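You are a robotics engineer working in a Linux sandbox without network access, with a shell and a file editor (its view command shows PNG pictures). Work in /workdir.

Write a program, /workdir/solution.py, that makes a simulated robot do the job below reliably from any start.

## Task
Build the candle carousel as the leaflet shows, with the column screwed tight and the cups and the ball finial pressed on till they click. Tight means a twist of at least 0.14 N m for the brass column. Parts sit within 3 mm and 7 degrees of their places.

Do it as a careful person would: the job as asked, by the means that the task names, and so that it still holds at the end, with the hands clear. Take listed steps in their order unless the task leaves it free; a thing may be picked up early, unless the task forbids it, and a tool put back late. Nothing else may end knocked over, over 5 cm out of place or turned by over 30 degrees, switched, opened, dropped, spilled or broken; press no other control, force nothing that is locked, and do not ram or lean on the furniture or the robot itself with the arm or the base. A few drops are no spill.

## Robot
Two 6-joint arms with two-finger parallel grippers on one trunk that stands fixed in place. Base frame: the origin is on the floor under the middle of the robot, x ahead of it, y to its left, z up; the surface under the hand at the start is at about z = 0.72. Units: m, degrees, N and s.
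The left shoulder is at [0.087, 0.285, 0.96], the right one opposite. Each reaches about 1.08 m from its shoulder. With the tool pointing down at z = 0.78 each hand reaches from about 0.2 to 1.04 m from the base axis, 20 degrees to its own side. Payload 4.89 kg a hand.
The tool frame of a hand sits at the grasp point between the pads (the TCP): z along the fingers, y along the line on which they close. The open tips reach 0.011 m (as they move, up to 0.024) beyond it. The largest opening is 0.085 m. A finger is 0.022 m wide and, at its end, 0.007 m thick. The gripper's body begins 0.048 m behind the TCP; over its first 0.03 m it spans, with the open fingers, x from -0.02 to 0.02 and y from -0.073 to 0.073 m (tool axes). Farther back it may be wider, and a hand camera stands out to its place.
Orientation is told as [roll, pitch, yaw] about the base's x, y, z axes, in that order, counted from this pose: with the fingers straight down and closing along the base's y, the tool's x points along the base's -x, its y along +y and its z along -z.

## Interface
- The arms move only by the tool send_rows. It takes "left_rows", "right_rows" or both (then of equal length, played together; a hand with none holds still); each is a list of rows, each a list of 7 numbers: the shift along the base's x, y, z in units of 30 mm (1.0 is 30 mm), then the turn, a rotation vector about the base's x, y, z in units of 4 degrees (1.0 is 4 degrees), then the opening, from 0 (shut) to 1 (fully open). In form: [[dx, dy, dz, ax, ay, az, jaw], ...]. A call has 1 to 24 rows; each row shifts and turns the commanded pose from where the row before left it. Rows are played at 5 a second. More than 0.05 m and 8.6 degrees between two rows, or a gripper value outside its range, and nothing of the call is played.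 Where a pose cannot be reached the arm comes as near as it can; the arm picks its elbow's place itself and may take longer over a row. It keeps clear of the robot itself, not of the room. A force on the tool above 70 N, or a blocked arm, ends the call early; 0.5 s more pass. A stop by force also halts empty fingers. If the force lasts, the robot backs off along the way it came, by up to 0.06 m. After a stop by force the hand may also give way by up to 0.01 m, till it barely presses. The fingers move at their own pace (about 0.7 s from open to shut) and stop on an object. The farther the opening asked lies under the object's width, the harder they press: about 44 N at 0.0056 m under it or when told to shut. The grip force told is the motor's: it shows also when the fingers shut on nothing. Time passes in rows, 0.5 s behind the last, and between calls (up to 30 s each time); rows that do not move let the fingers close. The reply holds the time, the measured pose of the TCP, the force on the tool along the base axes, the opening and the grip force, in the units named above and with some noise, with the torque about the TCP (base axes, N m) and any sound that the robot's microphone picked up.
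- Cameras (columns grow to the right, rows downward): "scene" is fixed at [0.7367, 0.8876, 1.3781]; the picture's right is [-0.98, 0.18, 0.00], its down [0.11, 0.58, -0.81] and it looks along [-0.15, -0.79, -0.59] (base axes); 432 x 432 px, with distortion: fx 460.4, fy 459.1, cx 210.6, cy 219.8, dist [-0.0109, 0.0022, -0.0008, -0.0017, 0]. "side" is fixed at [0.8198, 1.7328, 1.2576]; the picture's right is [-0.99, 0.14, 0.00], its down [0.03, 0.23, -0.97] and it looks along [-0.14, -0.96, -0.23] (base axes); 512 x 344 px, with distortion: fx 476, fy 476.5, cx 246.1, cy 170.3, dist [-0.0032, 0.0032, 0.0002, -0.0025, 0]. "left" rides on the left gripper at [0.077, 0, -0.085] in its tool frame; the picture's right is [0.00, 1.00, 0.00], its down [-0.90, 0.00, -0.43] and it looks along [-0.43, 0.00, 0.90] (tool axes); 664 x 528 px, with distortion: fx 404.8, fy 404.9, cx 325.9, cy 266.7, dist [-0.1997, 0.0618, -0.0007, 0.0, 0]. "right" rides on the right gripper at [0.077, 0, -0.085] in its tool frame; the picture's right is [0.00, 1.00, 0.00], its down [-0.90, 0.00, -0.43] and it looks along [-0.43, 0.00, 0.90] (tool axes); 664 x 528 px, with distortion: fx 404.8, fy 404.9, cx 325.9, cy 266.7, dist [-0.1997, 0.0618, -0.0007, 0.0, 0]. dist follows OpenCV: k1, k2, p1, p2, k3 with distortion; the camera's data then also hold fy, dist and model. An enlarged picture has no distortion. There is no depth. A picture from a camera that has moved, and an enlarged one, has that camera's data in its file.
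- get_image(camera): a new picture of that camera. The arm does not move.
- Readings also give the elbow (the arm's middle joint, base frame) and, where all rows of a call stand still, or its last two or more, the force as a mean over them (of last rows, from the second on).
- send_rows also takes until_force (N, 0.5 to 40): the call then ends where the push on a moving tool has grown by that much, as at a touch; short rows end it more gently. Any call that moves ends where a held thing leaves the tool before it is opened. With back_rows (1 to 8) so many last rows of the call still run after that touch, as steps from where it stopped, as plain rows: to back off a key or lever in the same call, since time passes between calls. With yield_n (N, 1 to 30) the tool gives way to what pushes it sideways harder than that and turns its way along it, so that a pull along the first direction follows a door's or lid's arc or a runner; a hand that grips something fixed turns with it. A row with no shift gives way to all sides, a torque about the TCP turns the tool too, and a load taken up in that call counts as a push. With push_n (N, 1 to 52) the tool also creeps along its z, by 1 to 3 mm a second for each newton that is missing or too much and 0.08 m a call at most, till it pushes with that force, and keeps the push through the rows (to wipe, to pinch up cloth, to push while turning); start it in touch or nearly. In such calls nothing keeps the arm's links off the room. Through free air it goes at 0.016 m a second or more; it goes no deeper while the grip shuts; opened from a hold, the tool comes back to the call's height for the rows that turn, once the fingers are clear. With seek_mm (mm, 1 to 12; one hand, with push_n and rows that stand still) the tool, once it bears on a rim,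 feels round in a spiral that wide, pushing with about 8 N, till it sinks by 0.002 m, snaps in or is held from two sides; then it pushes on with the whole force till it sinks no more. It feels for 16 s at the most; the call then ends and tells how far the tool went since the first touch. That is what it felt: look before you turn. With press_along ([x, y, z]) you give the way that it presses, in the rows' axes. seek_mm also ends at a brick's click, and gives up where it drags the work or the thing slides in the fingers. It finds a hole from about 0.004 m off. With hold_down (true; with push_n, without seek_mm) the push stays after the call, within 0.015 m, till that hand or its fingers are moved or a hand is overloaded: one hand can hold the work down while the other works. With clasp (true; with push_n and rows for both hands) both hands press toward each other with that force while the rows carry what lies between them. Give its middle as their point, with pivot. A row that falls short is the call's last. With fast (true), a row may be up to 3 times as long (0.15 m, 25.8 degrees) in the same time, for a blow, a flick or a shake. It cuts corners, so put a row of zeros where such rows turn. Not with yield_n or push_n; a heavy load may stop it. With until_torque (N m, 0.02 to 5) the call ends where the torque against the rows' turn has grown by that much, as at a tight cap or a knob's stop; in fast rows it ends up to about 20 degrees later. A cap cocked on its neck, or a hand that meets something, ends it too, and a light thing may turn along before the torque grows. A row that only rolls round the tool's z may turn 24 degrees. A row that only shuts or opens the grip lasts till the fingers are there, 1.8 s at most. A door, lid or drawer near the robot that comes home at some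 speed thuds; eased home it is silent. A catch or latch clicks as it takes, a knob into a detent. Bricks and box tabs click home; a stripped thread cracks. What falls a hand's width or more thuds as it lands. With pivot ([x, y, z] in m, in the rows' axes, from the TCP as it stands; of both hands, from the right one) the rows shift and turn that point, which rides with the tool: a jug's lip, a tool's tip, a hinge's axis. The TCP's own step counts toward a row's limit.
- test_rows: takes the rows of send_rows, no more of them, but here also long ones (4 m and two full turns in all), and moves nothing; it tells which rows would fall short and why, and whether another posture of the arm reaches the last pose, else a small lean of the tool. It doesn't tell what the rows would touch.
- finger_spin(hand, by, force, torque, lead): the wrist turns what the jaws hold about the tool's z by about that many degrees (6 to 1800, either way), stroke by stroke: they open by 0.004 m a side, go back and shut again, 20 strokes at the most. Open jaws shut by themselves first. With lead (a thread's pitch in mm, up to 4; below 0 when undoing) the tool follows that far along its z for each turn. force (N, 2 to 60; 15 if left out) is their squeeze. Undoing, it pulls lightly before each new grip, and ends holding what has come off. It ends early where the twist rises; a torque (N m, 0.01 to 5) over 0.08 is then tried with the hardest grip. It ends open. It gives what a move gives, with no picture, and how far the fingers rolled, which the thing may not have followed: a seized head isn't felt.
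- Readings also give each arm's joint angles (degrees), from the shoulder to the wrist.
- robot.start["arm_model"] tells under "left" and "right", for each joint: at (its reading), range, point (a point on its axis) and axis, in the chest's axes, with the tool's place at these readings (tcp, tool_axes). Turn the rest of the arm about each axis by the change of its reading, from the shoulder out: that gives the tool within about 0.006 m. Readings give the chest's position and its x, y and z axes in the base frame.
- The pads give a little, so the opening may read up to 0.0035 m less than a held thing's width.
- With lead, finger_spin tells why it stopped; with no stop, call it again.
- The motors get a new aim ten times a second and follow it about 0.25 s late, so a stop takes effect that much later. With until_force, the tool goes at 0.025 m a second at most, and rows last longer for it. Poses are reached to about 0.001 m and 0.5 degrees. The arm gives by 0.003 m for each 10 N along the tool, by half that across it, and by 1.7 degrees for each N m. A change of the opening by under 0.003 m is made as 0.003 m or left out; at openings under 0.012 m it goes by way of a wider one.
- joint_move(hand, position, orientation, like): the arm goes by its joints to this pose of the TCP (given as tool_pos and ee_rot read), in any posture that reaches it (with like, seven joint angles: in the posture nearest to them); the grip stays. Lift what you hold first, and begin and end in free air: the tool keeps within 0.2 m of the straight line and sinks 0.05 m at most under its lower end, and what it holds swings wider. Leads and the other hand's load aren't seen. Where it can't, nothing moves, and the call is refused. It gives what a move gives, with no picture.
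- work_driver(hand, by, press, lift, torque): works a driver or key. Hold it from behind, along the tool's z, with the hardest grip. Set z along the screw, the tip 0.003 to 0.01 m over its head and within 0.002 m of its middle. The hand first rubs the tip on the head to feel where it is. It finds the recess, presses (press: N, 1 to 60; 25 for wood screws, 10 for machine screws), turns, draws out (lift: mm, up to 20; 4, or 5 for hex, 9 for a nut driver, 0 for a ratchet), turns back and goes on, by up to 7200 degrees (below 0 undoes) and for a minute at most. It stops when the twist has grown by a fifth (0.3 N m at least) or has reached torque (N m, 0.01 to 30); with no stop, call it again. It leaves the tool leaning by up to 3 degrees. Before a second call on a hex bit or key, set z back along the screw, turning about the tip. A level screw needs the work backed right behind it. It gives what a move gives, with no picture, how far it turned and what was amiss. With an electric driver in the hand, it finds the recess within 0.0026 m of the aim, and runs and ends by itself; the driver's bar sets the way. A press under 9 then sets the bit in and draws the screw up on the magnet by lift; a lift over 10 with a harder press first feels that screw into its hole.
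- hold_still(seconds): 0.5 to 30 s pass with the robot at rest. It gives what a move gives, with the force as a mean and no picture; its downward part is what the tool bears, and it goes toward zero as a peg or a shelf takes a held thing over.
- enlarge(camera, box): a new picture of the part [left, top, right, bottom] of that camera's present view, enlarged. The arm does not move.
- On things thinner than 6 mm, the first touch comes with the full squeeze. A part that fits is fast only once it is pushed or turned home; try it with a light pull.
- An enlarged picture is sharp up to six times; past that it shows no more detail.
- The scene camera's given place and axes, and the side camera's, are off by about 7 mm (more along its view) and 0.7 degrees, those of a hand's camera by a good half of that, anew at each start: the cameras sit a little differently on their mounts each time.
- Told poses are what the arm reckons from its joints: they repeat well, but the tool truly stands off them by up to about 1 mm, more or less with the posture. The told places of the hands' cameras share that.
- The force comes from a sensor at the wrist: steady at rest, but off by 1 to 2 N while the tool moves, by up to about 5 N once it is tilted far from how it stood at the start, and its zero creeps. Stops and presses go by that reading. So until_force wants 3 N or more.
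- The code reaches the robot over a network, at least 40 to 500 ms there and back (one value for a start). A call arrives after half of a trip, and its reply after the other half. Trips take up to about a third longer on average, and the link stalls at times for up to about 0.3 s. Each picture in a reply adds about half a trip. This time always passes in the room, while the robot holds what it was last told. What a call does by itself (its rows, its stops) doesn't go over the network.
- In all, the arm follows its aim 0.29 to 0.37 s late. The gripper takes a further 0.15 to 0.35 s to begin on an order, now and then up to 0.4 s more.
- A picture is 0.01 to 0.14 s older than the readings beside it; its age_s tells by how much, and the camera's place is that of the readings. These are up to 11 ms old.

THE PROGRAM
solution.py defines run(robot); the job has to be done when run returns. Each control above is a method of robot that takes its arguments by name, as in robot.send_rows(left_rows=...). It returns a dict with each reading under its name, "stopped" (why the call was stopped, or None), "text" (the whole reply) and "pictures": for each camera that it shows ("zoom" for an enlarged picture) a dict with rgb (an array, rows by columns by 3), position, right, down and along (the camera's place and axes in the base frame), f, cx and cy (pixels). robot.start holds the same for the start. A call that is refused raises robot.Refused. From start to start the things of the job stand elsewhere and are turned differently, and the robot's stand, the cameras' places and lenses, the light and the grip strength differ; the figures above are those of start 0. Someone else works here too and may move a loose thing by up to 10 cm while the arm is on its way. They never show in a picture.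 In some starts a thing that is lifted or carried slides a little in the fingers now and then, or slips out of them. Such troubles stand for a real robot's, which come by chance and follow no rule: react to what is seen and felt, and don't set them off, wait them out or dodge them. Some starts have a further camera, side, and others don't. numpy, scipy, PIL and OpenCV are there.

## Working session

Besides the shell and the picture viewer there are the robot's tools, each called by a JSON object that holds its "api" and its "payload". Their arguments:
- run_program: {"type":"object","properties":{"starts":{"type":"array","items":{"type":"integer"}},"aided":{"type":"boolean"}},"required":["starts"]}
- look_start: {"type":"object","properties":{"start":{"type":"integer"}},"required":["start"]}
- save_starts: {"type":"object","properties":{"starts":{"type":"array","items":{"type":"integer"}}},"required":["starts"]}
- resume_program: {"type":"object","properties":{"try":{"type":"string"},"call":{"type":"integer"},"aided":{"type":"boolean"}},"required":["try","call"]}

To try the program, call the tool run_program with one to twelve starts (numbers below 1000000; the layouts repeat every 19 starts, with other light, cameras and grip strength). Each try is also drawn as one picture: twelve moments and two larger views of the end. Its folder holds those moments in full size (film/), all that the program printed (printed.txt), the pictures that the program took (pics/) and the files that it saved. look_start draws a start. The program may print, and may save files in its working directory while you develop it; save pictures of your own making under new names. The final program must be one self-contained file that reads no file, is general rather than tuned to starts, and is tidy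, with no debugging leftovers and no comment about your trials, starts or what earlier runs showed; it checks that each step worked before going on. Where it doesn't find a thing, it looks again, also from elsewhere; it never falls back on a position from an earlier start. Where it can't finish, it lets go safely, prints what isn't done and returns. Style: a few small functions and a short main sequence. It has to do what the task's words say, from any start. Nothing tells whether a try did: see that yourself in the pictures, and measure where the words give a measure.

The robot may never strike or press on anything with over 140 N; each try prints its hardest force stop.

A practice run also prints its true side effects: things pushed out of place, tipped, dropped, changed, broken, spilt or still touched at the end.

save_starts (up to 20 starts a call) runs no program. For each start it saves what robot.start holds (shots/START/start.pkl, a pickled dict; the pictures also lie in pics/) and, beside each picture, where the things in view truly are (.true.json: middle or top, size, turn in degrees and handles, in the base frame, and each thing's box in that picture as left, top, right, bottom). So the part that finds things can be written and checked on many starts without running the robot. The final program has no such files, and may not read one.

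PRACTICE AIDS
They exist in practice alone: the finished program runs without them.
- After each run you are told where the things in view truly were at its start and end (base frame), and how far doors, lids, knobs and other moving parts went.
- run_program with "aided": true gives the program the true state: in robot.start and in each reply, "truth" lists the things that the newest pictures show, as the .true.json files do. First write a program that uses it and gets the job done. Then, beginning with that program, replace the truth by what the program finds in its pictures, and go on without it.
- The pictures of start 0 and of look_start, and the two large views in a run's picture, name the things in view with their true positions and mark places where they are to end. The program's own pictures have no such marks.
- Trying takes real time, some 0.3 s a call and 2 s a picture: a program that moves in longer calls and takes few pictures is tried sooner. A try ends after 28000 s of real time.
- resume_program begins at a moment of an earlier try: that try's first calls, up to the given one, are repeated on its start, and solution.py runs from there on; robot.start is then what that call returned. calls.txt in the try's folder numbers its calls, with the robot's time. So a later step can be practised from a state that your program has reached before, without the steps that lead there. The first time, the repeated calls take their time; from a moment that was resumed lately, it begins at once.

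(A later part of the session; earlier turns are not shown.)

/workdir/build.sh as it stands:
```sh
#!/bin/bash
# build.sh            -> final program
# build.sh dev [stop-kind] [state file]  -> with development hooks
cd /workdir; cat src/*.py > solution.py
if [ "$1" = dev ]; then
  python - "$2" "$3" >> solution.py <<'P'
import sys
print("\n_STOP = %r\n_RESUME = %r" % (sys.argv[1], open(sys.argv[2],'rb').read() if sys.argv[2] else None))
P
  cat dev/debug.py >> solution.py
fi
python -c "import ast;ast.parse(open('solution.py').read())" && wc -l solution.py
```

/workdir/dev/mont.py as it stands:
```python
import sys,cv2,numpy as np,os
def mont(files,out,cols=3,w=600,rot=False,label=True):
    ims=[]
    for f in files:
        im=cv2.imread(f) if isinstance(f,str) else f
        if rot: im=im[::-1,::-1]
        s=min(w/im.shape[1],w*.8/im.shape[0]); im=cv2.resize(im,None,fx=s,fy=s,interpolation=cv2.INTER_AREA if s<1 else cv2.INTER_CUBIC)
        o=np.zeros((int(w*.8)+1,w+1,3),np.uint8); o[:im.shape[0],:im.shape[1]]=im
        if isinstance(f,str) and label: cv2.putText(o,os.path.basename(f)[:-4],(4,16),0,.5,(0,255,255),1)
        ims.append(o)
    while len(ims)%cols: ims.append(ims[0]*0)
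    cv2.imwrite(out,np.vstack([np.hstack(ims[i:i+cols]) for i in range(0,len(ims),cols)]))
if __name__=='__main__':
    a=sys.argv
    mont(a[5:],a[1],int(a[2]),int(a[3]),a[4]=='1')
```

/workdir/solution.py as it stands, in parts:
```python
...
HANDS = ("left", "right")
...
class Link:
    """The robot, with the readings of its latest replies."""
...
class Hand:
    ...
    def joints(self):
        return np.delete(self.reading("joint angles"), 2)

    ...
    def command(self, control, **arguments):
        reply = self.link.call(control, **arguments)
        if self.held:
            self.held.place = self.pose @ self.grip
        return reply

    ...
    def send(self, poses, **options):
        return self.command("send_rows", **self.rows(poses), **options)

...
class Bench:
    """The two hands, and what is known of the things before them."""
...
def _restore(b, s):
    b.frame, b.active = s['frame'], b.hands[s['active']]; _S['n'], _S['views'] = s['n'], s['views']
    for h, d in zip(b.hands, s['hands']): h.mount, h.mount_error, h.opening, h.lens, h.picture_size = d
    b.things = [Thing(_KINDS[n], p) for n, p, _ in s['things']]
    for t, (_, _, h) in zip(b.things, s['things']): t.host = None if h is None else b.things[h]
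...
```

```bash
cd /workdir && cat src/d_arm.py src/e_bench.py
```

```text
# ---------------------------------------------------------------- the arms

DOWN = pose(axes=np.diag([-1.0, 1, -1]))
SHOULDER, UPPER_ARM, FOREARM, WRIST_ASIDE, WRIST, TOOL = (0.06, 0.42, 0), 0.425, 0.3921, 0.134, 0.1, 0.242
LOWEST, HIGHEST = np.array([[-165, -90, 10, -60, 15, -170], [165, 105, 152, 265, 165, 170]])
RAISE = np.array([0, -1, 0, -1, 0, 0])
PARKED = np.array([-25, -12, 112, 100, 90, -25])
AROUND = unit(np.vstack([np.eye(3), -np.eye(3), grid(*[(-1, 1)] * 3)]))
BEAM = moved(shift(z=-200), Shape([block((-60, 185), (-560, 560), (-35, 40))]).surface(20 * MM))


def fingertip(opening):
    """How far the fingers reach beyond the TCP at this opening (both in mm)."""
    return np.sqrt(57 ** 2 - (opening / 2 - 6) ** 2) - 32.7


@cache
def gripper_boxes(opening):
    """The gripper as boxes in the tool frame: the ranges of x, y, z and a rounding about z, in mm."""
    half, tip = opening / 2, fingertip(opening)
    boxes = [(-22, 22, -half - 36, half + 36, -100, -47, 0), (-22, 22, -66, 66, -100, -55, 0),
             (0, 0, 0, 0, -305, -97, 41), (-58, -30, -22, 22, -123, -79, 0), (62, 103, -19, 19, -118, -78, 0),
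             (30, 70, -12, 12, -125, -92, 0)]
    for x, inner, outer, far, near in ((11, 0, 7, 37.5, 0), (11, 5, 13, 45, 6), (19, 4, 32, 75, 41)):
        boxes += [(-x, x, half + inner, half + outer, tip - far, tip - near, 0),
                  (-x, x, -half - outer, -half - inner, tip - far, tip - near, 0)]
    return np.array(boxes)


@cache
def gripper_kind(opening):
    """The fingers and their base, a little oversize, as they hide things from the hand's camera."""
    boxes = np.delete(gripper_boxes(opening), [1, 2, 3, 4, 5], 0)[:, :6] + (-0.8, 0.8) * 3
    return Kind("gripper", Shape([block(*box.reshape(3, 2)) for box in boxes]))


def box_around(shape):
    return np.append(np.column_stack([shape.points.min(0), shape.points.max(0)]).ravel() / MM, 0)[None]


def room_around(frame, boxes, points):
    """The distance (mm, 30 at most) from boxes in a frame to the table and to the nearest point."""
    low, high, rounding = boxes[:, 0:6:2], boxes[:, 1:6:2], boxes[:, 6]
    up = frame[2, :3]
    lowest = np.minimum(low * up, high * up).sum(1) - rounding * norm(up[:2])
    local = (points - frame[:3, 3]) @ frame[:3, :3] / MM
    local = local[((local > low.min(0) - 30) & (local < high.max(0) + 30)).all(1), None]
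    outside = np.maximum(np.maximum(low - local, local - high), 0)
    gaps = np.hypot(np.maximum(np.hypot(outside[..., 0], outside[..., 1]) - rounding, 0), outside[..., 2])
    return min(gaps.min(initial=30), (frame[2, 3] - TABLE) / MM + lowest.min())


class Arm:
    """The geometry of one arm. Joints are the six angles that move, in degrees."""

    def __init__(self, side, chest):
        self.sign = 1 if side == "right" else -1
        self.shoulder = chest + np.multiply(SHOULDER, (1, -self.sign, 1))

    def frames(self, joints):
        """The tool's pose, and the points where the links meet, from the shoulder to the TCP."""
        pan, lift, elbow, nod, lean, roll = np.radians(joints) * (self.sign, 1, 1, 1, 1, self.sign)
        out, aside = np.array([np.cos(pan), np.sin(pan), 0]), self.sign * np.array([-np.sin(pan), np.cos(pan), 0])
        upper, fore, up, link = (out * np.sin(a) + Z * np.cos(a) for a in (
            lift, lift + elbow, lift + elbow - nod, lift + elbow - nod + np.pi / 2))
        z = aside * np.cos(lean) - up * np.sin(lean)
        x = np.cross(link, z) * np.sin(roll) - link * np.cos(roll)
        points = np.cumsum([self.shoulder, UPPER_ARM * upper, FOREARM * fore, WRIST_ASIDE * aside, WRIST * link,
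                            TOOL * z], axis=0)
        return pose(points[-1], np.column_stack([x, np.cross(z, x), z])), points

    def solve(self, tools):
        """The joints for each of the tool's poses; nan where it is out of reach."""
        x, y, z, place = np.moveaxis(np.asarray(tools)[..., :3, :], -1, 0)
        wrist = place - TOOL * z - self.shoulder
        with np.errstate(invalid="ignore"):
            pan = np.arctan2(wrist[..., 1], wrist[..., 0]) - self.sign * np.arcsin(
                WRIST_ASIDE / norm(wrist[..., :2], axis=-1))
            out = np.stack([np.cos(pan), np.sin(pan), 0 * pan], -1)
            lean = np.arccos(self.sign * (z * np.cross(Z, out)).sum(-1))
            tip = np.arctan2(-(z * out).sum(-1), -z[..., 2])
            link = out * np.cos(tip)[..., None] - Z * np.sin(tip)[..., None]
            far, high = ((wrist - WRIST * link) * out).sum(-1), (wrist - WRIST * link)[..., 2]
            elbow = np.arccos((far ** 2 + high ** 2 - UPPER_ARM ** 2 - FOREARM ** 2) / (2 * UPPER_ARM * FOREARM))
        lift = np.arctan2(far, high) - np.arctan2(FOREARM * np.sin(elbow), UPPER_ARM + FOREARM * np.cos(elbow))
        roll = self.sign * np.arctan2((link * y).sum(-1), -(link * x).sum(-1))
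        joints = np.degrees(np.stack([self.sign * pan, lift, elbow, lift + elbow - tip, lean, roll], -1))
        return np.where(((joints > LOWEST) & (joints < HIGHEST)).all(-1, keepdims=True), joints, np.nan)

    def cloud(self, joints):
        """Points round the whole arm."""
        tool, points = self.frames(joints)
        spine = np.vstack([*np.linspace(points[:-2], points[1:-1], 14), np.linspace(points[-2], points[-1], 8)[:5]])
        corners = np.vstack([grid(*box[:6].reshape(3, 2)) for box in gripper_boxes(40)])
        return np.vstack([*(spine[:, None] + 0.065 * AROUND), moved(tool, corners * MM)])

    def room(self, joints, points):
        """The distance (mm) from the forearm and the wrist to the nearest point."""
        links = self.frames(joints)[1][1:5]
        points = points[points[:, 2] > links[:, 2].min() - 0.1]
        spine = np.vstack(np.linspace(links[:-1], links[1:], 12))
        return cKDTree(spine).query(points, distance_upper_bound=0.1)[0].min(initial=0.1) / MM - 62


def strain(joints):
    """A cost for postures near the ends of the arm's reach; infinite beyond them."""
    elbow, lean, roll = joints[..., 2], joints[..., 4], joints[..., 5]
    excess = np.stack([32 - elbow, elbow - 135, np.abs(lean - 90) - 50, np.abs(roll) - 155])
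    return np.nan_to_num(excess.clip(0).sum(0), nan=np.inf)


def eased(poses):
    """Splits a path into calls of rows that start and end gently."""
    steps = np.array([step_between(a, b) for a, b in zip(poses, poses[1:])])
    effort = np.r_[0, np.cumsum(np.maximum(norm(steps[:, :3], axis=1) / 0.045, norm(steps[:, 3:], axis=1) / 0.14))]
    calls = int(effort[-1] / 21) + 1
    count = min(int(effort[-1] / calls) + 3, 24)
    pace = np.minimum(1, 0.4 * np.minimum(np.arange(count) + 1, count - np.arange(count)))
    for call in range(calls):
        at = np.interp((call + np.cumsum(pace) / pace.sum()) / calls * effort[-1], effort, np.arange(len(poses)))
        index = np.minimum(at.astype(int), len(steps) - 1)
        yield [stepped(poses[k], steps[k] * share) for k, share in zip(index, at - index)]


class Link:
    """The robot, with the readings of its latest replies."""

    def __init__(self, robot):
        self.robot, self.readings = robot, dict(robot.start)

    def call(self, control, **arguments):
        try:
            reply = getattr(self.robot, control)(**arguments)
        except self.robot.Refused as refusal:
            raise Trouble(f"{control} was refused: {refusal}") from None
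        self.readings.update(reply)
        return reply


class Hand:
    """An arm with its gripper and camera. The grip is the held thing's pose in the tool frame."""

    def __init__(self, link, side):
        self.link, self.side = link, side
        self.arm = Arm(side, np.array(link.readings["chest position"]))
        picture = link.readings["pictures"][side]
        self.lens, self.picture_size = lens_of(picture), np.array(picture["rgb"].shape[1::-1])
        self.mount, self.mount_error = inv(self.pose) @ camera_of(picture), np.eye(4)
        self.opening, self.held, self.grip = 85, None, None

    def reading(self, name):
        return np.array(self.link.readings[f"{self.side}_{name}"])

    @property
    def pose(self):
        axes = Rotation.from_euler("xyz", self.reading("ee_rot"), degrees=True).as_matrix()
        return pose(self.reading("tool_pos"), axes) @ DOWN

    @property
    def joints(self):
        return np.delete(self.reading("joint angles"), 2)

    @property
    def width(self):
        return float(self.reading("width")) / MM

    def command(self, control, **arguments):
        reply = self.link.call(control, **arguments)
        if self.held:
            self.held.place = self.pose @ self.grip
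        return reply

    def rows(self, poses):
        steps = [step_between(a, b) for a, b in zip([self.pose, *poses], poses)]
        return {f"{self.side}_rows": [[*step[:3] / 0.03, *np.degrees(step[3:]) / 4, self.opening / 85]
                                      for step in steps]}

    def send(self, poses, **options):
        return self.command("send_rows", **self.rows(poses), **options)

    def set_jaws(self, opening):
        self.opening = opening
        self.send([self.pose])

    def follow(self, path):
        for poses in eased([self.pose, *path]):
            stopped = self.send(poses)["stopped"]
            miss = step_between(self.pose, poses[-1])
            if stopped or norm(miss[:3]) > 5 * MM or norm(miss[3:]) > 0.04:
                raise Trouble(f"the {self.side} arm was stopped on its way: {stopped or 'it fell short'}")

    def move(self, tool):
        self.follow([tool])

    def rise(self, millimetres):
        self.move(shift(z=millimetres) @ self.pose)

    def feel(self, tool, force):
        """Goes straight to a pose, but stops at a touch."""
        step = step_between(self.pose, tool)
        count = min(int(norm(step[:3]) / (4 * MM)) + 1, 24)
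        return self.send([stepped(self.pose, step * (k + 1) / count) for k in range(count)], until_force=force)

    def room(self, joints, points, opening, loaded=False):
        """The distance (mm) from the arm, the gripper and its load to the nearest obstacle."""
        tool = self.arm.frames(joints)[0]
        gaps = [self.arm.room(joints, points), room_around(tool, gripper_boxes(round(opening)), points)]
        if loaded:
            gaps.append(room_around(tool @ self.grip, box_around(self.held.kind.shape), points))
        return min(gaps)

    def routes(self, goal):
        """Paths of the joints to a goal: the direct one, and ever higher hops."""
        ends = np.array([self.joints, goal])
        places = np.array([self.arm.frames(joints)[0][:3, 3] for joints in ends])
        levers = norm((places - self.arm.shoulder)[:, :2], axis=1)
        yield np.linspace(*ends, 30)
        for level in places[:, 2].max() + np.array([0, 0.04, 0.08, 0.13, 0.2, 0.28]):
            tops = ends + np.degrees((level - places[:, 2]) / levers)[:, None] * RAISE
            path = np.vstack([np.linspace(ends[0], tops[0], 7)[:-1], np.linspace(*tops, 22),
                              np.linspace(tops[1], ends[1], 7)[1:]])
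            path[1:-1] = (path[:-2] + path[1:-1] + path[2:]) / 3
            yield path

    def travel(self, goal, points):
        """Goes to these joint angles by a way that keeps clear of the points."""
        opening = self.width if self.held else max(self.width, self.opening)
        best = np.inf, None
        for rank, path in enumerate(self.routes(goal)):
            if 3 * rank >= best[0] or not ((path > LOWEST - 5) & (path < HIGHEST + 5)).all():
                continue
            room = np.array([self.room(joints, points, opening, self.held) for joints in path])
            cost = 3 * rank + (np.maximum(22 - room, 0) ** 2).sum() / 10
            if cost < best[0] and room[2:].min() > min(3, room[0], room[-1] - 1):
                best = cost, path
        if best[1] is None:
            raise Trouble(f"the {self.side} arm has no free way")
        self.follow([self.arm.frames(joints)[0] for joints in best[1][1:]])

    def snap(self, points, screens):
        """An enlarged picture of these points, from where the hand is."""
        local = moved(inv(self.pose @ self.mount @ self.mount_error), points)
        local[:, 2] = np.maximum(local[:, 2], 0.8 * norm(local[:, :2], axis=1))
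        pixels = cv2.projectPoints(local, np.zeros(3), np.zeros(3), *self.lens)[0][:, 0].clip(0, self.picture_size)
        share = np.clip((np.ptp(pixels, axis=0) / self.picture_size).max(), 1 / 6, 1)
        size = share * self.picture_size
        corner = np.clip((pixels.min(0) + pixels.max(0) - size) / 2, 0, self.picture_size - size)
        box = [int(edge) for edge in (*corner, *(corner + size))]
        picture = self.link.call("enlarge", camera=self.side, box=box)["pictures"]["zoom"]
        fingers = Thing(gripper_kind(round(self.width)), self.pose)
        return View(picture, camera_of(picture) @ self.mount_error, [fingers, *screens])


# ---------------------------------------------------------------- keeping track of the bench

SURE = 0.33
STANCES = np.array([turn(Z, yaw) @ turn(Y, pitch) @ turn(X, roll) @ DOWN
                    for yaw, pitch, roll in grid(range(0, 360, 15), range(-45, 31, 15), (-20, 0, 20))])
GAZE = np.array([-0.27, 0, 0.963])


def sphere(centre, radius):
    return centre + radius * AROUND


class Bench:
    """The two hands, and what is known of the things before them."""

    def __init__(self, robot):
        self.link = Link(robot)
        self.hands = [Hand(self.link, side) for side in HANDS]
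        self.active = self.hands[0]
        self.things, self.frame = [], np.eye(4)

    def all(self, *kinds):
        return [thing for thing in self.things if thing.kind in kinds]

    def loose(self, *kinds):
        return [thing for thing in self.all(*kinds) if not thing.host]

    def other(self, hand):
        return self.hands[hand is self.hands[0]]

    def obstacles(self, hand, without=None, other_joints=PARKED):
        clouds = [thing.cloud for thing in self.things if thing not in (hand.held, without)]
        return np.vstack([BEAM, self.other(hand).arm.cloud(other_joints), *clouds])

    def park(self, hand):
        if np.abs(hand.joints - PARKED).max() > 3:
            hand.travel(PARKED, self.obstacles(hand, other_joints=self.other(hand).joints))

    def go(self, hand, tool):
        """Brings a hand to a pose, with the other out of its way."""
        self.park(self.other(hand))
        self.active = hand
        hand.travel(hand.arm.solve(tool), self.obstacles(hand))

    def snap(self, hand, points):
        return hand.snap(points, self.things)

    def look(self, point, distance, radius, yaw, pitch=15, hands=None):
        """A picture of a point from so far away, with the tool as nearly at this yaw and pitch as it can be."""
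        wanted, options = (turn(Z, yaw) @ turn(Y, pitch) @ DOWN)[:3, :3], []
        for hand in hands or self.hands:
            tools = pose(point) @ STANCES @ pose(-distance * GAZE - hand.mount[:3, 3])
            joints, axes = hand.arm.solve(tools), tools[:, :3, :3]
            costs = (strain(joints) + angle(axes @ GAZE, wanted @ GAZE) + 0.2 * angle(axes[..., 1], wanted[:, 1])
                     + 40 * norm(point - hand.arm.shoulder) + 5 * (hand is not self.active))
            points = self.obstacles(hand)
            free = (k for k in np.argsort(costs) if np.isfinite(costs[k]) and hand.room(joints[k], points, 85) > 25)
            options += [(costs[k], hand, tools[k]) for k in itertools.islice(free, 1)]
        if not options:
            raise Trouble("no hand can look at a place")
        _, hand, tool = min(options, key=lambda option: option[0])
        hand.opening = 85
        self.go(hand, tool)
        view = self.snap(hand, sphere(point, radius))
        view.hand = hand
        return view

    def sweep(self, yaw=0, pitch=15):
        """Pictures all along the bench."""
        places = [moved(self.frame, (0, y, 0)) for y in (-0.35, -0.18, 0, 0.18, 0.35)]
        places.sort(key=lambda place: norm(place - self.active.pose[:3, 3]))
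        return [self.look(place, 0.37, 0.2, heading(self.frame[:3, 0]) + yaw, pitch) for place in places]

    def ground(self, points):
        """The height of what a loose thing would lie on at these points; nan off the work area."""
        heights = np.where((np.abs(moved(inv(self.frame), points)[:, :2]) < (0.22, 0.6)).all(1), TABLE, np.nan)
        for thing in self.all(VANE_TRAY, PARTS_TRAY, LEAFLET, BASE):
            local, shape = moved(inv(thing.place), points)[:, :2], thing.kind.shape
            inside = ((local > shape.points.min(0)[:2]) & (local < shape.points.max(0)[:2])).all(1)
            if thing.kind is BASE:
                inside = norm(local, axis=1) < 80 * MM
            heights[inside] = TABLE + {BASE: 20, LEAFLET: np.nan}.get(thing.kind, 8) * MM
        return heights

    def confirm(self, thing, views, sigma, axes=np.eye(3), reaches=(2, 1, 0.5, 0.25, 0.15)):
        """Corrects a thing's pose by the pictures; tells whether it is there."""
        place = fit(thing, thing.place, views, spring(sigma, axes), reaches)
        there = agreement(thing, place, views) > SURE
        if there:
            thing.place = place
        return there

    def overlaps(self, thing):
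        tree = cKDTree(thing.cloud)
        return any(np.isfinite(tree.query(other.cloud, distance_upper_bound=3 * MM)[0]).mean() > 0.15
                   for other in self.all(*KIT))

    def add(self, thing, views):
        self.things.append(thing)
        for view in views:
            view.screens.append(thing)

    def missing(self, kind):
        return KIT[kind] - len(self.all(kind))

    def find_parts(self, views):
        """Adds the parts that are still missing, from the racks and from wherever they may lie."""
        for tray in self.all(*RACKS):
            kind, homes = RACKS[tray.kind]
            for thing in (Thing(kind, tray.place @ home) for home in homes):
                seen = views_of(thing.spot, views)
                if (self.missing(kind) and not self.overlaps(thing) and seen
                        and self.confirm(thing, seen, (2, 2, 1, 2, 2, 2), reaches=(2, 1, 0.5))):
                    self.add(thing, views)
        for kind in KIT:
            found = []
            for rest in kind.rests:
                if sum(score > 0.45 for score, _ in found) < self.missing(kind):
                    found += search(kind, rest, views, self.ground, self.all(*KIT), 5 + 3 * self.missing(kind))
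                    found = distinct(found)
            for score, thing in found:
                if score > SURE and self.missing(kind) and not self.overlaps(thing):
                    self.add(thing, views)

    def find_base(self, views):
        found = search(BASE, BASE.rests[0], views, lambda points: TABLE + 0 * self.ground(points), [], 4)
        if not found or found[0][0] < 0.15:
            raise Trouble("the base is not in sight")
        return found[0][1]

    def find_fixtures(self, views):
        yaws = heading(self.frame[:3, 0]) + np.arange(-20, 21, 2)
        trays, frame = find_trays(views, yaws)
        score, place = match_plan(LEAFLET, views, yaws, lambda points: (
            np.abs(moved(inv(frame), points)[:, :2] - (0.2, 0)) < (0.15, 0.5)).all(1))
        self.frame, fixtures = frame, [*trays, Thing(LEAFLET, place)]
        for thing in fixtures:
            thing.place = fit(thing, thing.place, views, spring((10, 10, 0.5, 0.01, 0.01, 3)), (8, 5, 3, 2, 1))
        self.things = fixtures if score > 0.4 else trays + self.all(LEAFLET)

    def calibrate(self, hand, base):
        """Finds out how the hand's camera sits on its mount, and where the base is."""
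        centre = moved(base.place, (0, 0, 0.02))
        away = heading(centre - hand.arm.shoulder)
        hand.mount_error = np.eye(4)
        views = [self.look(centre, 0.27, 0.105, away + yaw, pitch, [hand])
                 for yaw, pitch in ((-60, -15), (0, 15), (60, -15))]
        base.place = self.find_base(views[1:2]).place
        hand.mount_error = calibrate(base, views)
        if min(agreement(base, base.place, [view]) for view in views) < 0.28:
            raise Trouble(f"the {hand.side} camera's views of the base disagree")

    def get_bearings(self):
        """Finds the fixtures and the base, calibrates the cameras, and finds the parts."""
        pictures = [self.link.robot.start["pictures"][name] for name in ("scene", *HANDS)]
        self.frame = find_trays([View(picture, camera_of(picture)) for picture in pictures], range(0, 360, 10))[1]
        self.things = [Thing(LEAFLET, self.frame @ shift(110, y)) for y in (-400, 0, 400)]
        views = self.sweep()
        self.find_fixtures(views)
        base = self.find_base(views)
        self.things.append(base)
        for hand in (self.active, self.other(self.active)):
            self.calibrate(hand, base)
        for view in views:
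            view.camera, view.screens = view.camera @ view.hand.mount_error, view.screens[:1]
        self.find_fixtures(views)
        self.things.append(base)
        for view in views:
            view.screens += self.things
        self.find_parts(views)


def distinct(found):
    """The best of each group of finds that lie at one spot, the best first."""
    kept = []
    for score, thing in sorted(found, key=lambda find: -find[0]):
        if all(norm(thing.spot - other.spot) > 15 * MM for _, other in kept):
            kept.append((score, thing))
    return kept
```

```bash
cd /workdir && cat src/f_steps.py; cat dev/debug.py dev/exp1.py dev/common.py dev/tp.py; ls dev runs
```

```text
# ---------------------------------------------------------------- choosing grips

CLEAR = 14


@cache
def holds(kind):
    """Ways to grip a part: a cost, the tool's pose in the part's frame, and the width."""
    found = []
    for rank, (point, width, floor) in enumerate(HANDLES[kind]):
        for tilt, aside in grid(range(-60, 61, 10), (0, -5, 5)):
            sine, cosine = np.sin(np.radians(tilt)), np.cos(np.radians(tilt))
            deepest = min((point[2] - floor - 11 * abs(sine) + aside * sine) / cosine, 20)
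            for depth in {deepest, min(deepest, 8), min(deepest, 5)}:
                tool = shift(*point) @ turn(Y, tilt) @ DOWN @ shift(aside, 0, depth - fingertip(width))
                clear = room_around(shift(z=2000) @ tool, gripper_boxes(round(width + 3)), kind.cloud + (0, 0, 2)) > 0.5
                if depth > 3.5 and clear:
                    found.append((20 * rank + 60 / depth + 0.6 * abs(aside), tool, width))
    return found


def spins(kind, place):
    """The turns about a part's axis that leave its grips as they are; one of them has the pads level."""
    level = heading(place[2, :2]) if angle(place[:3, 2], Z) > 3 else 0
    if kind is VANE:
        return np.eye(4)[None]
    return np.array([turn(Z, level + degrees) for degrees in range(0, 360, 15)])


def both_ways(kind, hold):
    return [hold, hold @ turn(Z, 180)] if kind is VANE else [hold]


def easiest(hand, tools, lift, width, points, near, limit=np.inf):
    """The cost and the index of the pose at which a hand can best open, shut, back off and lift."""
    ways = np.array([tools, tools @ shift(z=-30), tools @ shift(z=-60), shift(z=lift) @ tools])
    joints = hand.arm.solve(ways)
    costs = (strain(joints).max(0) + angle(tools[:, :3, 2], -Z) ** 2 / 60
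             + 0.04 * np.nan_to_num(np.abs(joints[0] - near).max(-1)))
    best = limit, None
    for k in np.argsort(costs):
        if costs[k] >= best[0]:
            break
        room = room_around(tools[k], gripper_boxes(round(width)), points[:0])
        for step in joints[:, k]:
            if room > 1:
                room = min(room, hand.room(step, points, width + CLEAR))
        cost = costs[k] + 4 * max(7 - room, 0) + 0.3 * max(20 - room, 0)
        if room > 1 and cost < best[0]:
            best = cost, k
    return best


def plan(bench, thing, goals, lift, allowed=lambda hold: True):
    """The cheapest way to take a thing to one of the goals: cost, hand, the tool's pose at the grip, width."""
    kind, best = thing.kind, (np.inf, None, None, None)
    starts = thing.place @ spins(kind, thing.place)
    ends = np.vstack([goal @ spins(kind, goal) for goal in goals])
    for hand in sorted(bench.hands, key=lambda hand: hand is not bench.active):
        points = bench.obstacles(hand, thing)
        for cost, one_way, width in sorted(holds(kind), key=lambda hold: hold[0] + 20 * abs(hold[1][0, 2])):
            for hold in filter(allowed, both_ways(kind, one_way)):
                spare = best[0] - cost - 8 * (hand is not bench.active)
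                pick_cost, k = easiest(hand, starts @ hold, 35, width, points, hand.joints, spare)
                if k is None:
                    continue
                tool = starts[k] @ hold
                put_cost, j = easiest(hand, ends @ hold, lift, width, points, hand.arm.solve(tool), spare - pick_cost)
                if j is not None:
                    best = cost + 8 * (hand is not bench.active) + pick_cost + put_cost, hand, tool, width
    return best


# ---------------------------------------------------------------- handling parts

HOVER = 24


def measure_grip(bench, hand):
    """Looks how the held thing sits in the fingers."""
    thing = hand.held
    view = bench.snap(hand, sphere(moved(thing.place, thing.kind.shape.middle), thing.kind.shape.radius + 3 * MM))
    if not bench.confirm(thing, [view], (1.5, 0.7, 1, 0.7, 3, 1), hand.pose[:3, :3]):
        raise Trouble(f"the {thing.kind.name} is not in the fingers")
    hand.grip = inv(hand.pose) @ thing.place


def pick_up(bench, hand, thing, tool, width):
    hold = inv(thing.place) @ tool
    hand.opening = width + CLEAR
    bench.go(hand, tool @ shift(z=-60))
    view = bench.snap(hand, sphere(moved(thing.place, thing.kind.shape.middle), thing.kind.shape.radius + 8 * MM))
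    if not bench.confirm(thing, [view], (3, 3, 1, 1.5, 1.5, 3), reaches=(3, 2, 1, 0.5, 0.25)):
        raise Trouble(f"the {thing.kind.name} is no longer where it was")
    tool = thing.place @ hold
    hand.move(tool @ shift(z=-35))
    hand.feel(tool, 6)
    if norm(step_between(hand.pose, tool)[:3]) > 2.5 * MM:
        raise Trouble(f"the fingers met something beside the {thing.kind.name}")
    hand.set_jaws(0)
    if not width - 4.5 < hand.width < width + 2:
        raise Trouble(f"the fingers missed the {thing.kind.name}")
    hand.held, hand.grip = thing, inv(hand.pose) @ thing.place
    hand.rise(35)
    measure_grip(bench, hand)
    return width


def tool_for(hand, goal):
    """The tool's pose that has the held thing at the goal; a round thing keeps its turn about its axis."""
    if hand.held.kind is not VANE:
        axis = hand.held.place[:3, 2]
        upright = turn(unit(np.cross(axis, goal[:3, 2])), angle(axis, goal[:3, 2]))
        goal = pose(goal[:3, 3], (upright @ hand.held.place)[:3, :3])
    return goal @ inv(hand.grip)


def carry(bench, hand, goals, lift, width):
    """Takes the held thing to a height above the handiest goal; returns the index of that goal."""
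    turns = spins(hand.held.kind, goals[0])
    tools = np.vstack([goal @ turns for goal in goals]) @ inv(hand.grip)
    _, k = easiest(hand, tools, lift, width, bench.obstacles(hand), hand.joints)
    if k is None:
        raise Trouble(f"the {hand.held.kind.name} can't be brought to its place in this grip")
    bench.go(hand, shift(z=lift) @ tools[k])
    return k // len(turns)


def let_go(hand, width):
    hand.held = None
    hand.set_jaws(width + CLEAR)
    hand.move(hand.pose @ shift(z=-60))


def open_seats(bench, kind):
    """The (host, seat) pairs that still wait for a part of this kind."""
    host_kind, seats, _ = SEATS[kind]
    return [(host, seat) for host in bench.all(host_kind) if host.host or host_kind is BASE for seat in seats
            if not any(part.host is host and norm((part.seat - seat)[:3, 3]) < 4 * MM for part in bench.all(kind))]


def find_host(bench, hand, host, seat, depth):
    """Where the host is, as this hand's camera sees it from above the seat."""
    mouth = moved(host.place @ seat, (0, 0, depth * MM))
    centre, radius = (moved(host.place, (0, 0, 0.02)), 0.09) if host.kind is BASE else (mouth, 0.035)
    view = bench.snap(hand, sphere(centre, radius))
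    before = host.seat
    if not bench.confirm(host, [view], (2, 2, 0.7, 0.1, 0.1, 3)):
        raise Trouble(f"the {host.kind.name} is no longer where it was")
    place, host.seat = host.place, before
    return place


def insert(bench, hand, goal, depth):
    tool = tool_for(hand, goal)
    hand.move(shift(z=depth + 4) @ tool)
    hand.feel(shift(z=-3) @ tool, 6)
    left = step_between(tool, hand.pose)[2] / MM
    print("   left after feel", round(left, 1))
    if left > depth - 2:
        hand.send([hand.pose] * 5, push_n=10, seek_mm=3, press_along=[0, 0, -1])
        print("   left after seek", step_between(tool, hand.pose)[:3] / MM)
    return tool


def fit_part(bench, kind):
    seats, depth = open_seats(bench, kind), SEATS[kind][2]
    goals = [host.place @ seat for host, seat in seats]
    allowed = (lambda hold: hold[2, 2] < -0.999 and abs(hold[0, 3]) < MM) if kind is COLUMN else (lambda hold: True)
    plans = [(plan(bench, thing, goals, depth + HOVER, allowed), thing) for thing in bench.loose(kind)]
    (cost, hand, tool, width), thing = min(plans, key=lambda option: option[0][0])
    print(kind.name, "cost", round(cost), hand and hand.side)
    if not hand:
        raise Trouble(f"there is no way to grip the {kind.name}")
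    pick_up(bench, hand, thing, tool, width)
    host, seat = seats[carry(bench, hand, goals, depth + HOVER, width)]
    measure_grip(bench, hand)
    goal = find_host(bench, hand, host, seat, depth) @ seat
    tool = insert(bench, hand, goal, depth)
    if kind is COLUMN:
        hand.command("finger_spin", hand=hand.side, by=1800, force=30, torque=0.2, lead=1)
    elif kind in (CUP, FINIAL):
        hand.send([hand.pose] * 12, push_n=45, press_along=[0, 0, -1])
    print("   left", step_between(tool, hand.pose)[:3] / MM)
    hand.held, thing.host = None, host
    thing.seat = seat @ turn(Z, heading((inv(goal) @ thing.seat)[:3, 0]) * (kind is HUB))
    let_go(hand, width)


def run(robot):
    bench = Bench(robot)
    bench.get_bearings()
    for kind in KIT:
        while open_seats(bench, kind):
            fit_part(bench, kind)


# ---- development hooks (not part of the final program)
import pickle as _pk, time as _time, os as _os, traceback as _tb
np.set_printoptions(precision=2, suppress=True, linewidth=200)
_S = dict(n=0, views=0, bench=None)
_KINDS = {k.name: k for k in (*KIT, BASE, VANE_TRAY, PARTS_TRAY, LEAFLET)}
_call = Link.call
def _logged(self, control, **a):
    r = _call(self, control, **a); _S['n'] += 1
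    opts = {k: v for k, v in a.items() if not k.endswith('_rows')}
    if control != 'enlarge' and (opts or r.get('stopped') or 'sound' in r['text'].lower()):
        side = a.get('hand') or next((k[:-5] for k in a if k.endswith('_rows')), 'left')
        text = ' | '.join(l for l in r['text'].split('\n') if l and not l.startswith(('left_', 'right_', 'chest', 'time')))
        print(f"    #{_S['n']} t={r.get('time')} {control} {opts} F={r.get(side + '_force')} T={r.get(side + '_ft_torque')} w={r.get(side + '_width')} :: {text[:420]}")
    return r
Link.call = _logged
def _dump(t): return (t.kind.name if t.kind.name in _KINDS else ('gripper', t.kind.shape.points.max(0)[1]), t.place)
_snap = Hand.snap
def _saved(self, points, screens):
    v = _snap(self, points, screens); _S['views'] += 1; v.number = _S['views']
    _pk.dump(dict(rgb=cv2.imencode('.png', v.rgb)[1], f=v.f, cx=v.centre[0], cy=v.centre[1], camera=v.camera, tool=self.pose, width=self.width, side=self.side,
                  screens=[(t.kind.name, t.place) for t in v.screens[1:]], call=_S['n']), open(f'view{v.number:03d}.pkl', 'wb'))
    return v
Hand.snap = _saved
def _overlay(v, things, name):
    im = np.ascontiguousarray(v.rgb[..., ::-1])
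    for t in things:
        for p in v.edges(t, t.place)[1][::2]:
            cv2.circle(im, tuple((p * 16).astype(int)), 14, (255, 255, 0), -1, cv2.LINE_AA, 4)
    cv2.imwrite(name + '.jpg', im)
_confirm = Bench.confirm
def _confirmed(self, thing, views, sigma, axes=np.eye(3), **k):
    before = thing.place; r = _confirm(self, thing, views, sigma, axes, **k)
    if len(views) == 1:
        c = pose(thing.kind.shape.middle); d = step_between(before @ c, thing.place @ c)
        print(f"   v{views[0].number} {thing.kind.name} {'ok' if r else 'NO'} a={agreement(thing, thing.place, views):.2f} d={d[:3] @ axes / MM} r={np.degrees(d[3:] @ axes)} at={thing.place[:3, 3] * 1e3}")
        _overlay(views[0], [thing], f'o{views[0].number:03d}_{thing.kind.name}')
    return r
Bench.confirm = _confirmed
def _state(b):
    return dict(n=_S['n'], views=_S['views'], frame=b.frame, active=b.hands.index(b.active), hands=[(h.mount, h.mount_error, h.opening, h.lens, h.picture_size) for h in b.hands],
                things=[(t.kind.name, t.seat, b.things.index(t.host) if t.host else None) for t in b.things])
def _restore(b, s):
    b.frame, b.active = s['frame'], b.hands[s['active']]; _S['n'], _S['views'] = s['n'], s['views']
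    for h, d in zip(b.hands, s['hands']): h.mount, h.mount_error, h.opening, h.lens, h.picture_size = d
    b.things = [Thing(_KINDS[n], p) for n, p, _ in s['things']]
    for t, (_, _, h) in zip(b.things, s['things']): t.host = None if h is None else b.things[h]
_bear = Bench.get_bearings
def _bearings(self):
    if _RESUME: return _restore(self, _pk.loads(_RESUME))
    t = _time.process_time(); _bear(self)
    print('bearings: missing', {k.name: self.missing(k) for k in KIT if self.missing(k)}, 'cpu %.0f' % (_time.process_time() - t), 'base', self.all(BASE)[0].place[:3, 3] * 1e3,
          [np.r_[step_between(np.eye(4), h.mount_error)[:3] / MM, np.degrees(step_between(np.eye(4), h.mount_error)[3:])] for h in self.hands])
Bench.get_bearings = _bearings
_fit_part = fit_part
def fit_part(bench, kind):
    _pk.dump(_state(bench), open(f"state{_S['n']:04d}.pkl", 'wb'))
    print(f"== {kind.name} call {_S['n']} t={bench.link.readings['time']} cpu={_time.process_time():.0f}")
    if kind.name == _STOP: raise SystemExit
    return _fit_part(bench, kind)
_run = run
def run(robot):
    if _RESUME:
        pic = dict(rgb=np.zeros((528, 664, 3), 'u1'), f=1., cx=0., cy=0., position=np.zeros(3), right=X, down=Y, along=Z)
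        robot.start['pictures'] = {h: pic for h in HANDS}
    try: _run(robot)
    except SystemExit: print('stopped for development')
    except Exception: print(_tb.format_exc()[-900:])

def run(robot):
    pic = dict(rgb=np.zeros((528, 664, 3), 'u1'), f=1., cx=0., cy=0., position=np.zeros(3), right=X, down=Y, along=Z)
    robot.start['pictures'] = {h: pic for h in HANDS}
    b = Bench(robot); _restore(b, _pk.loads(_RESUME)); h = b.hands[0]; h.opening = 0
    Link.call = _call
    def show(r): print(r['time'], r['left_tool_pos'], r['left_ee_rot'], 'F', r['left_force'], 'T', r['left_ft_torque'], r['left_width'], r['stopped'], {k: v for k, v in r.items() if not k.startswith(('left', 'right', 'chest', 'time', 'text', 'stopped', 'pictures'))})
    def roll(deg, n, **k): 
        r = h.command('send_rows', left_rows=[[0, 0, 0, 0, 0, -deg / n / 4, h.opening / 85]] * n, **k); show(r); return r
    r = h.command('finger_spin', hand='left', by=1800, force=30, lead=1); show(r)
    print([l for l in r['text'].split('\n') if not l.startswith(('left_', 'right_', 'chest'))])
    h.opening = 27
    roll(-60 if h.joints[5] < 0 else 1, 4)
    h.set_jaws(0); show(h.command('hold_still', seconds=.5)); show(h.send([h.pose] * 4, push_n=15))
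    for k in range(25):
        r = roll(3, 1, push_n=15)
        if abs(r['left_ft_torque'][2]) > .24: break
    show(h.command('hold_still', seconds=1))
    h.rise(4); show(h.command('hold_still', seconds=1))
import sys,pickle,glob,os
sys.path.insert(0,'/workdir/dev')
for _f in sorted(glob.glob('/workdir/src/*.py')): exec(compile(open(_f).read(),_f,'exec'))
from ortho0 import L,frame
from mont import mont
np.set_printoptions(precision=3,suppress=True,linewidth=170)
def overlay(view,things,k=1.,step=2):
    im=cv2.resize(view.rgb[...,::-1],None,fx=k,fy=k,interpolation=cv2.INTER_CUBIC)
    for t in things:
        for p in view.edges(t,t.place)[1][::step]:
            cv2.circle(im,tuple(((p+.5)*k*16-8).astype(int)),14,(255,255,0),-1,cv2.LINE_AA,4)
    return im
from common import *
import time,types
KN={k.name:k for k in (*KIT,BASE,VANE_TRAY,PARTS_TRAY,LEAFLET)}
def mk(s):
    b=Bench(types.SimpleNamespace(start=L(s,'start'))); b.things=[Thing(KN[n],p) for n,p in pickle.load(open(f'/tmp/things{s}.pkl','rb'))]; return b
if __name__=='__main__':
  print({k.name:len(holds(k)) for k in KIT})
  for s in map(int,sys.argv[1:]):
    b=mk(s); out=[]; t0=time.time()
    for kind in KIT:
        out.append(kind.name[:3]); depth=SEATS[kind][2]
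        for i in range(KIT[kind]):
            seats=open_seats(b,kind); goals=[h.place@x for h,x in seats]
            if b.loose(kind):
                th=b.loose(kind)[0]; allowed = (lambda hold: hold[2, 2] < -0.999 and abs(hold[0, 3]) < MM) if kind is COLUMN else (lambda hold: True)
                c,h,tool,w=plan(b,th,goals,depth+HOVER,allowed)
                out.append('%.0f%s/%.0f'%(c,h.side[0],angle(tool[:3,2],-Z)) if h else 'NONE(%.0f)'%th.tilt)
                b.active=h or b.active
            else: th=Thing(kind,np.eye(4)); b.things.append(th)
            th.host,th.seat=seats[0]
    print(s,*out,'%.0fs'%(time.time()-t0),flush=True)
dev:
cal0.py
col0.py
common.py
cor0.pkl
corall.pkl
corall.py
debug.py
exp1.py
fix0.py
fix1.py
k0.py
lib0.py
look0.py
meas0.py
mont.py
ortho0.py
ov.py
ov2.py
rect.py
rect2.py
rect3.py
shapefit.py
t.py
tp.py
ts0.py
ts1.py

runs:
002_start0
003_start0
004_start0
004_start1
004_start2
004_start3
004_start4
004_start5
004_start6
004_start7
004_start8
004_start9
005_start10
005_start11
005_start12
005_start13
005_start14
005_start15
005_start16
005_start17
005_start18
006_start0
007_start1
008_start1
009_start1
```

```bash
cd /workdir && cat > dev/exp2.py <<'E'

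def run(robot):
    pic = dict(rgb=np.zeros((528, 664, 3), 'u1'), f=1., cx=0., cy=0., position=np.zeros(3), right=X, down=Y, along=Z)
    robot.start['pictures'] = {h: pic for h in HANDS}
    b = Bench(robot); _restore(b, _pk.loads(_RESUME)); h = b.hands[0]; h.opening = 0
    Link.call = _call
    def show(tag, r): print(tag, r['time'], r['left_tool_pos'], r['left_ee_rot'], 'q6', h.joints[5], 'F', r['left_force'], 'T', r['left_ft_torque'], r['left_width'], r['stopped'], {k: v for k, v in r.items() if not k.startswith(('left', 'right', 'chest', 'time', 'text', 'stopped', 'pictures'))}); return r
    def roll(deg, n, tag='roll', **k):
        return show(tag, h.command('send_rows', left_rows=[[0, 0, 0, 0, 0, -deg / n / 4, h.opening / 85]] * n, **k))
    def lift(mm): return show('lift', h.command('send_rows', left_rows=[[0, 0, mm / 30, 0, 0, 0, h.opening / 85]]))
    show('start', h.command('hold_still', seconds=.5))
    for stroke in range(10):
        n = int((h.joints[5] + 150) / 20) + 1
        r = roll(h.joints[5] + 150, n, push_n=12, until_torque=0.12)
        if r['stopped']: print(r['text'][-500:]); break
        lift(3.6)
        h.opening = 27; show('open', h.send([h.pose]))
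        roll(-300, 15, 'back')
        h.opening = 0; show('shut', h.send([h.pose]))
    show('still', h.command('hold_still', seconds=1))
    for k in range(30):
        r = roll(2, 1, push_n=25)
        r = show('still', h.command('hold_still', seconds=.5))
        if abs(r['left_ft_torque'][2]) > .9: break
E
./build.sh dev "" runs/007_start1/state0025.pkl && cat dev/exp2.py >> solution.py
```

```text
1268 solution.py
```

{"api": "resume_program", "payload": {"try": "007_start1", "call": 37}}

```text
start 1: the program ran to its end; ended at 219 s after 88 calls; force stops 0; side effects: spin column is still touched; picture: runs/010_start1/film.png
truly, at the start (base frame, m): carousel base middle [0.71, 0.053, 0.737], turned 139.0 degrees; chime candle middle [1.017, 0.24, 0.771], turned -135.0 degrees; chime candle middle [0.977, 0.201, 0.771], turned -135.0 degrees; chime candle middle [0.938, 0.161, 0.771], turned -135.0 degrees; chime candle middle [0.898, 0.122, 0.771], turned -135.0 degrees; fan hub middle [0.764, 0.226, 0.737], turned 33.0 degrees; fan vane middle [0.552, -0.019, 0.752], turned -45.0 degrees; fan vane middle [0.508, -0.063, 0.752], turned -45.0 degrees; fan vane middle [0.465, -0.107, 0.752], turned -45.0 degrees; fan vane middle [0.631, -0.098, 0.752], turned -45.0 degrees; fan vane middle [0.588, -0.142, 0.752], turned -45.0 degrees; fan vane middle [0.469, -0.21, 0.727], turned 119.0 degrees; brass column middle [0.907, 0.342, 0.812], turned -135.0 degrees; candle cup middle [1.001, 0.296, 0.743], turned -173.0 degrees; candle cup middle [0.928, 0.25, 0.743], turned -135.0 degrees; candle cup middle [0.871, 0.267, 0.743], turned -40.0 degrees
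truly, at the end (base frame, m): carousel base middle [0.711, 0.053, 0.737], turned 146.0 degrees; chime candle middle [1.017, 0.24, 0.771], turned -135.0 degrees; chime candle middle [0.977, 0.201, 0.771], turned -135.0 degrees; chime candle middle [0.938, 0.161, 0.771], turned -135.0 degrees; chime candle middle [0.898, 0.122, 0.771], turned -135.0 degrees; fan hub middle [0.764, 0.226, 0.737], turned 33.0 degrees; fan vane middle [0.552, -0.019, 0.752], turned -45.0 degrees; fan vane middle [0.508, -0.063, 0.752], turned -45.0 degrees; fan vane middle [0.465, -0.107, 0.752], turned -45.0 degrees; fan vane middle [0.631, -0.098, 0.752], turned -45.0 degrees; fan vane middle [0.588, -0.142, 0.752], turned -45.0 degrees; fan vane middle [0.469, -0.21, 0.727], turned 119.0 degrees; brass column middle [0.711, 0.053, 0.824], turned -125.0 degrees; candle cup middle [1.001, 0.296, 0.743], turned -173.0 degrees; candle cup middle [0.928, 0.25, 0.743], turned -135.0 degrees; candle cup middle [0.871, 0.267, 0.743], turned -40.0 degrees
1.1, -0.2, 76.9] q6 96.2 F [-4.0, 0.4, 25.1] T [-0.14, 0.08, 0.54] 0.0185 None {}
roll 199.2 [0.7104, 0.0514, 0.8595] [-1.1, -0.1, 75.0] q6 94.3 F [-4.6, -0.3, 25.1] T [-0.03, 0.01, 0.62] 0.0185 None {}
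still 200.3 [0.7104, 0.0514, 0.8594] [-1.1, -0.1, 74.8] q6 94.1 F [-4.9, -0.3, 25.3] T [-0.01, -0.04, 0.52] 0.0185 None {}
roll 201.2 [0.7105, 0.0515, 0.8594] [-1.1, -0.3, 72.9] q6 92.2 F [-7.5, 1.0, 25.8] T [-0.11, 0.01, 0.62] 0.0185 None {}
still 202.3 [0.7105, 0.0515, 0.8594] [-1.1, -0.3, 72.7] q6 92.0 F [-4.5, -0.5, 25.2] T [0.07, -0.01, 0.48] 0.0185 None {}
roll 203.3 [0.7104, 0.0515, 0.8594] [-1.1, -0.2, 71.0] q6 90.2 F [-5.0, -0.6, 25.6] T [0.04, -0.03, 0.7] 0.0185 None {}
still 204.4 [0.7104, 0.0515, 0.8594] [-1.1, -0.2, 70.7] q6 90.0 F [-4.5, -0.5, 25.7] T [0.02, 0.01, 0.6] 0.0185 None {}
roll 205.3 [0.7104, 0.0516, 0.8594] [-1.1, -0.3, 69.3] q6 88.5 F [-4.7, 0.1, 23.4] T [0.02, -0.12, 0.69] 0.0185 None {}
still 206.5 [0.7105, 0.0516, 0.8594] [-1.1, -0.3, 69.1] q6 88.3 F [-4.9, -0.1, 23.6] T [0.01, -0.14, 0.58] 0.0185 None {}
roll 207.4 [0.7104, 0.0515, 0.8594] [-1.1, -0.2, 67.2] q6 86.4 F [-5.3, -0.3, 25.5] T [0.02, -0.09, 0.71] 0.0185 None {}
still 208.5 [0.7104, 0.0515, 0.8594] [-1.1, -0.2, 67.0] q6 86.2 F [-5.0, -0.1, 25.6] T [-0.01, -0.05, 0.59] 0.0185 None {}
roll 209.6 [0.7105, 0.0517, 0.8595] [-1.2, -0.4, 65.0] q6 84.3 F [-4.6, -0.8, 24.3] T [0.07, -0.11, 0.7] 0.0185 None {}
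still 210.7 [0.7105, 0.0517, 0.8595] [-1.1, -0.3, 64.8] q6 84.0 F [-4.7, -0.3, 23.8] T [0.02, -0.09, 0.61] 0.0185 None {}
roll 211.6 [0.7105, 0.0517, 0.8595] [-1.2, -0.3, 63.0] q6 82.2 F [-4.8, 0.3, 25.1] T [-0.07, -0.04, 0.7] 0.0185 None {}
still 212.8 [0.7105, 0.0517, 0.8594] [-1.2, -0.3, 62.8] q6 82.0 F [-4.6, 0.3, 25.2] T [-0.05, 0.0, 0.55] 0.0185 None {}
roll 213.7 [0.7105, 0.0517, 0.8595] [-1.2, -0.3, 61.0] q6 80.2 F [-4.9, 0.2, 25.1] T [-0.03, -0.06, 0.7] 0.0185 None {}
still 214.8 [0.7105, 0.0517, 0.8594] [-1.2, -0.3, 60.9] q6 80.1 F [-4.7, 0.2, 24.8] T [-0.01, -0.03, 0.6] 0.0185 None {}
roll 215.8 [0.7105, 0.0517, 0.8594] [-1.2, -0.3, 59.1] q6 78.3 F [-4.6, -0.4, 25.4] T [0.07, -0.02, 0.7] 0.0185 None {}
still 216.9 [0.7105, 0.0517, 0.8594] [-1.2, -0.3, 58.9] q6 78.1 F [-4.9, 0.0, 25.8] T [0.04, -0.07, 0.6] 0.0185 None {}
roll 217.8 [0.7105, 0.0518, 0.8594] [-1.2, -0.6, 57.1] q6 76.4 F [-4.8, 0.2, 23.3] T [-0.12, -0.15, 0.67] 0.0185 None {}
still 219.0 [0.7106, 0.0518, 0.8594] [-1.2, -0.6, 57.0] q6 76.2 F [-4.5, 0.2, 23.0] T [-0.12, -0.13, 0.58] 0.0185 None {}
```

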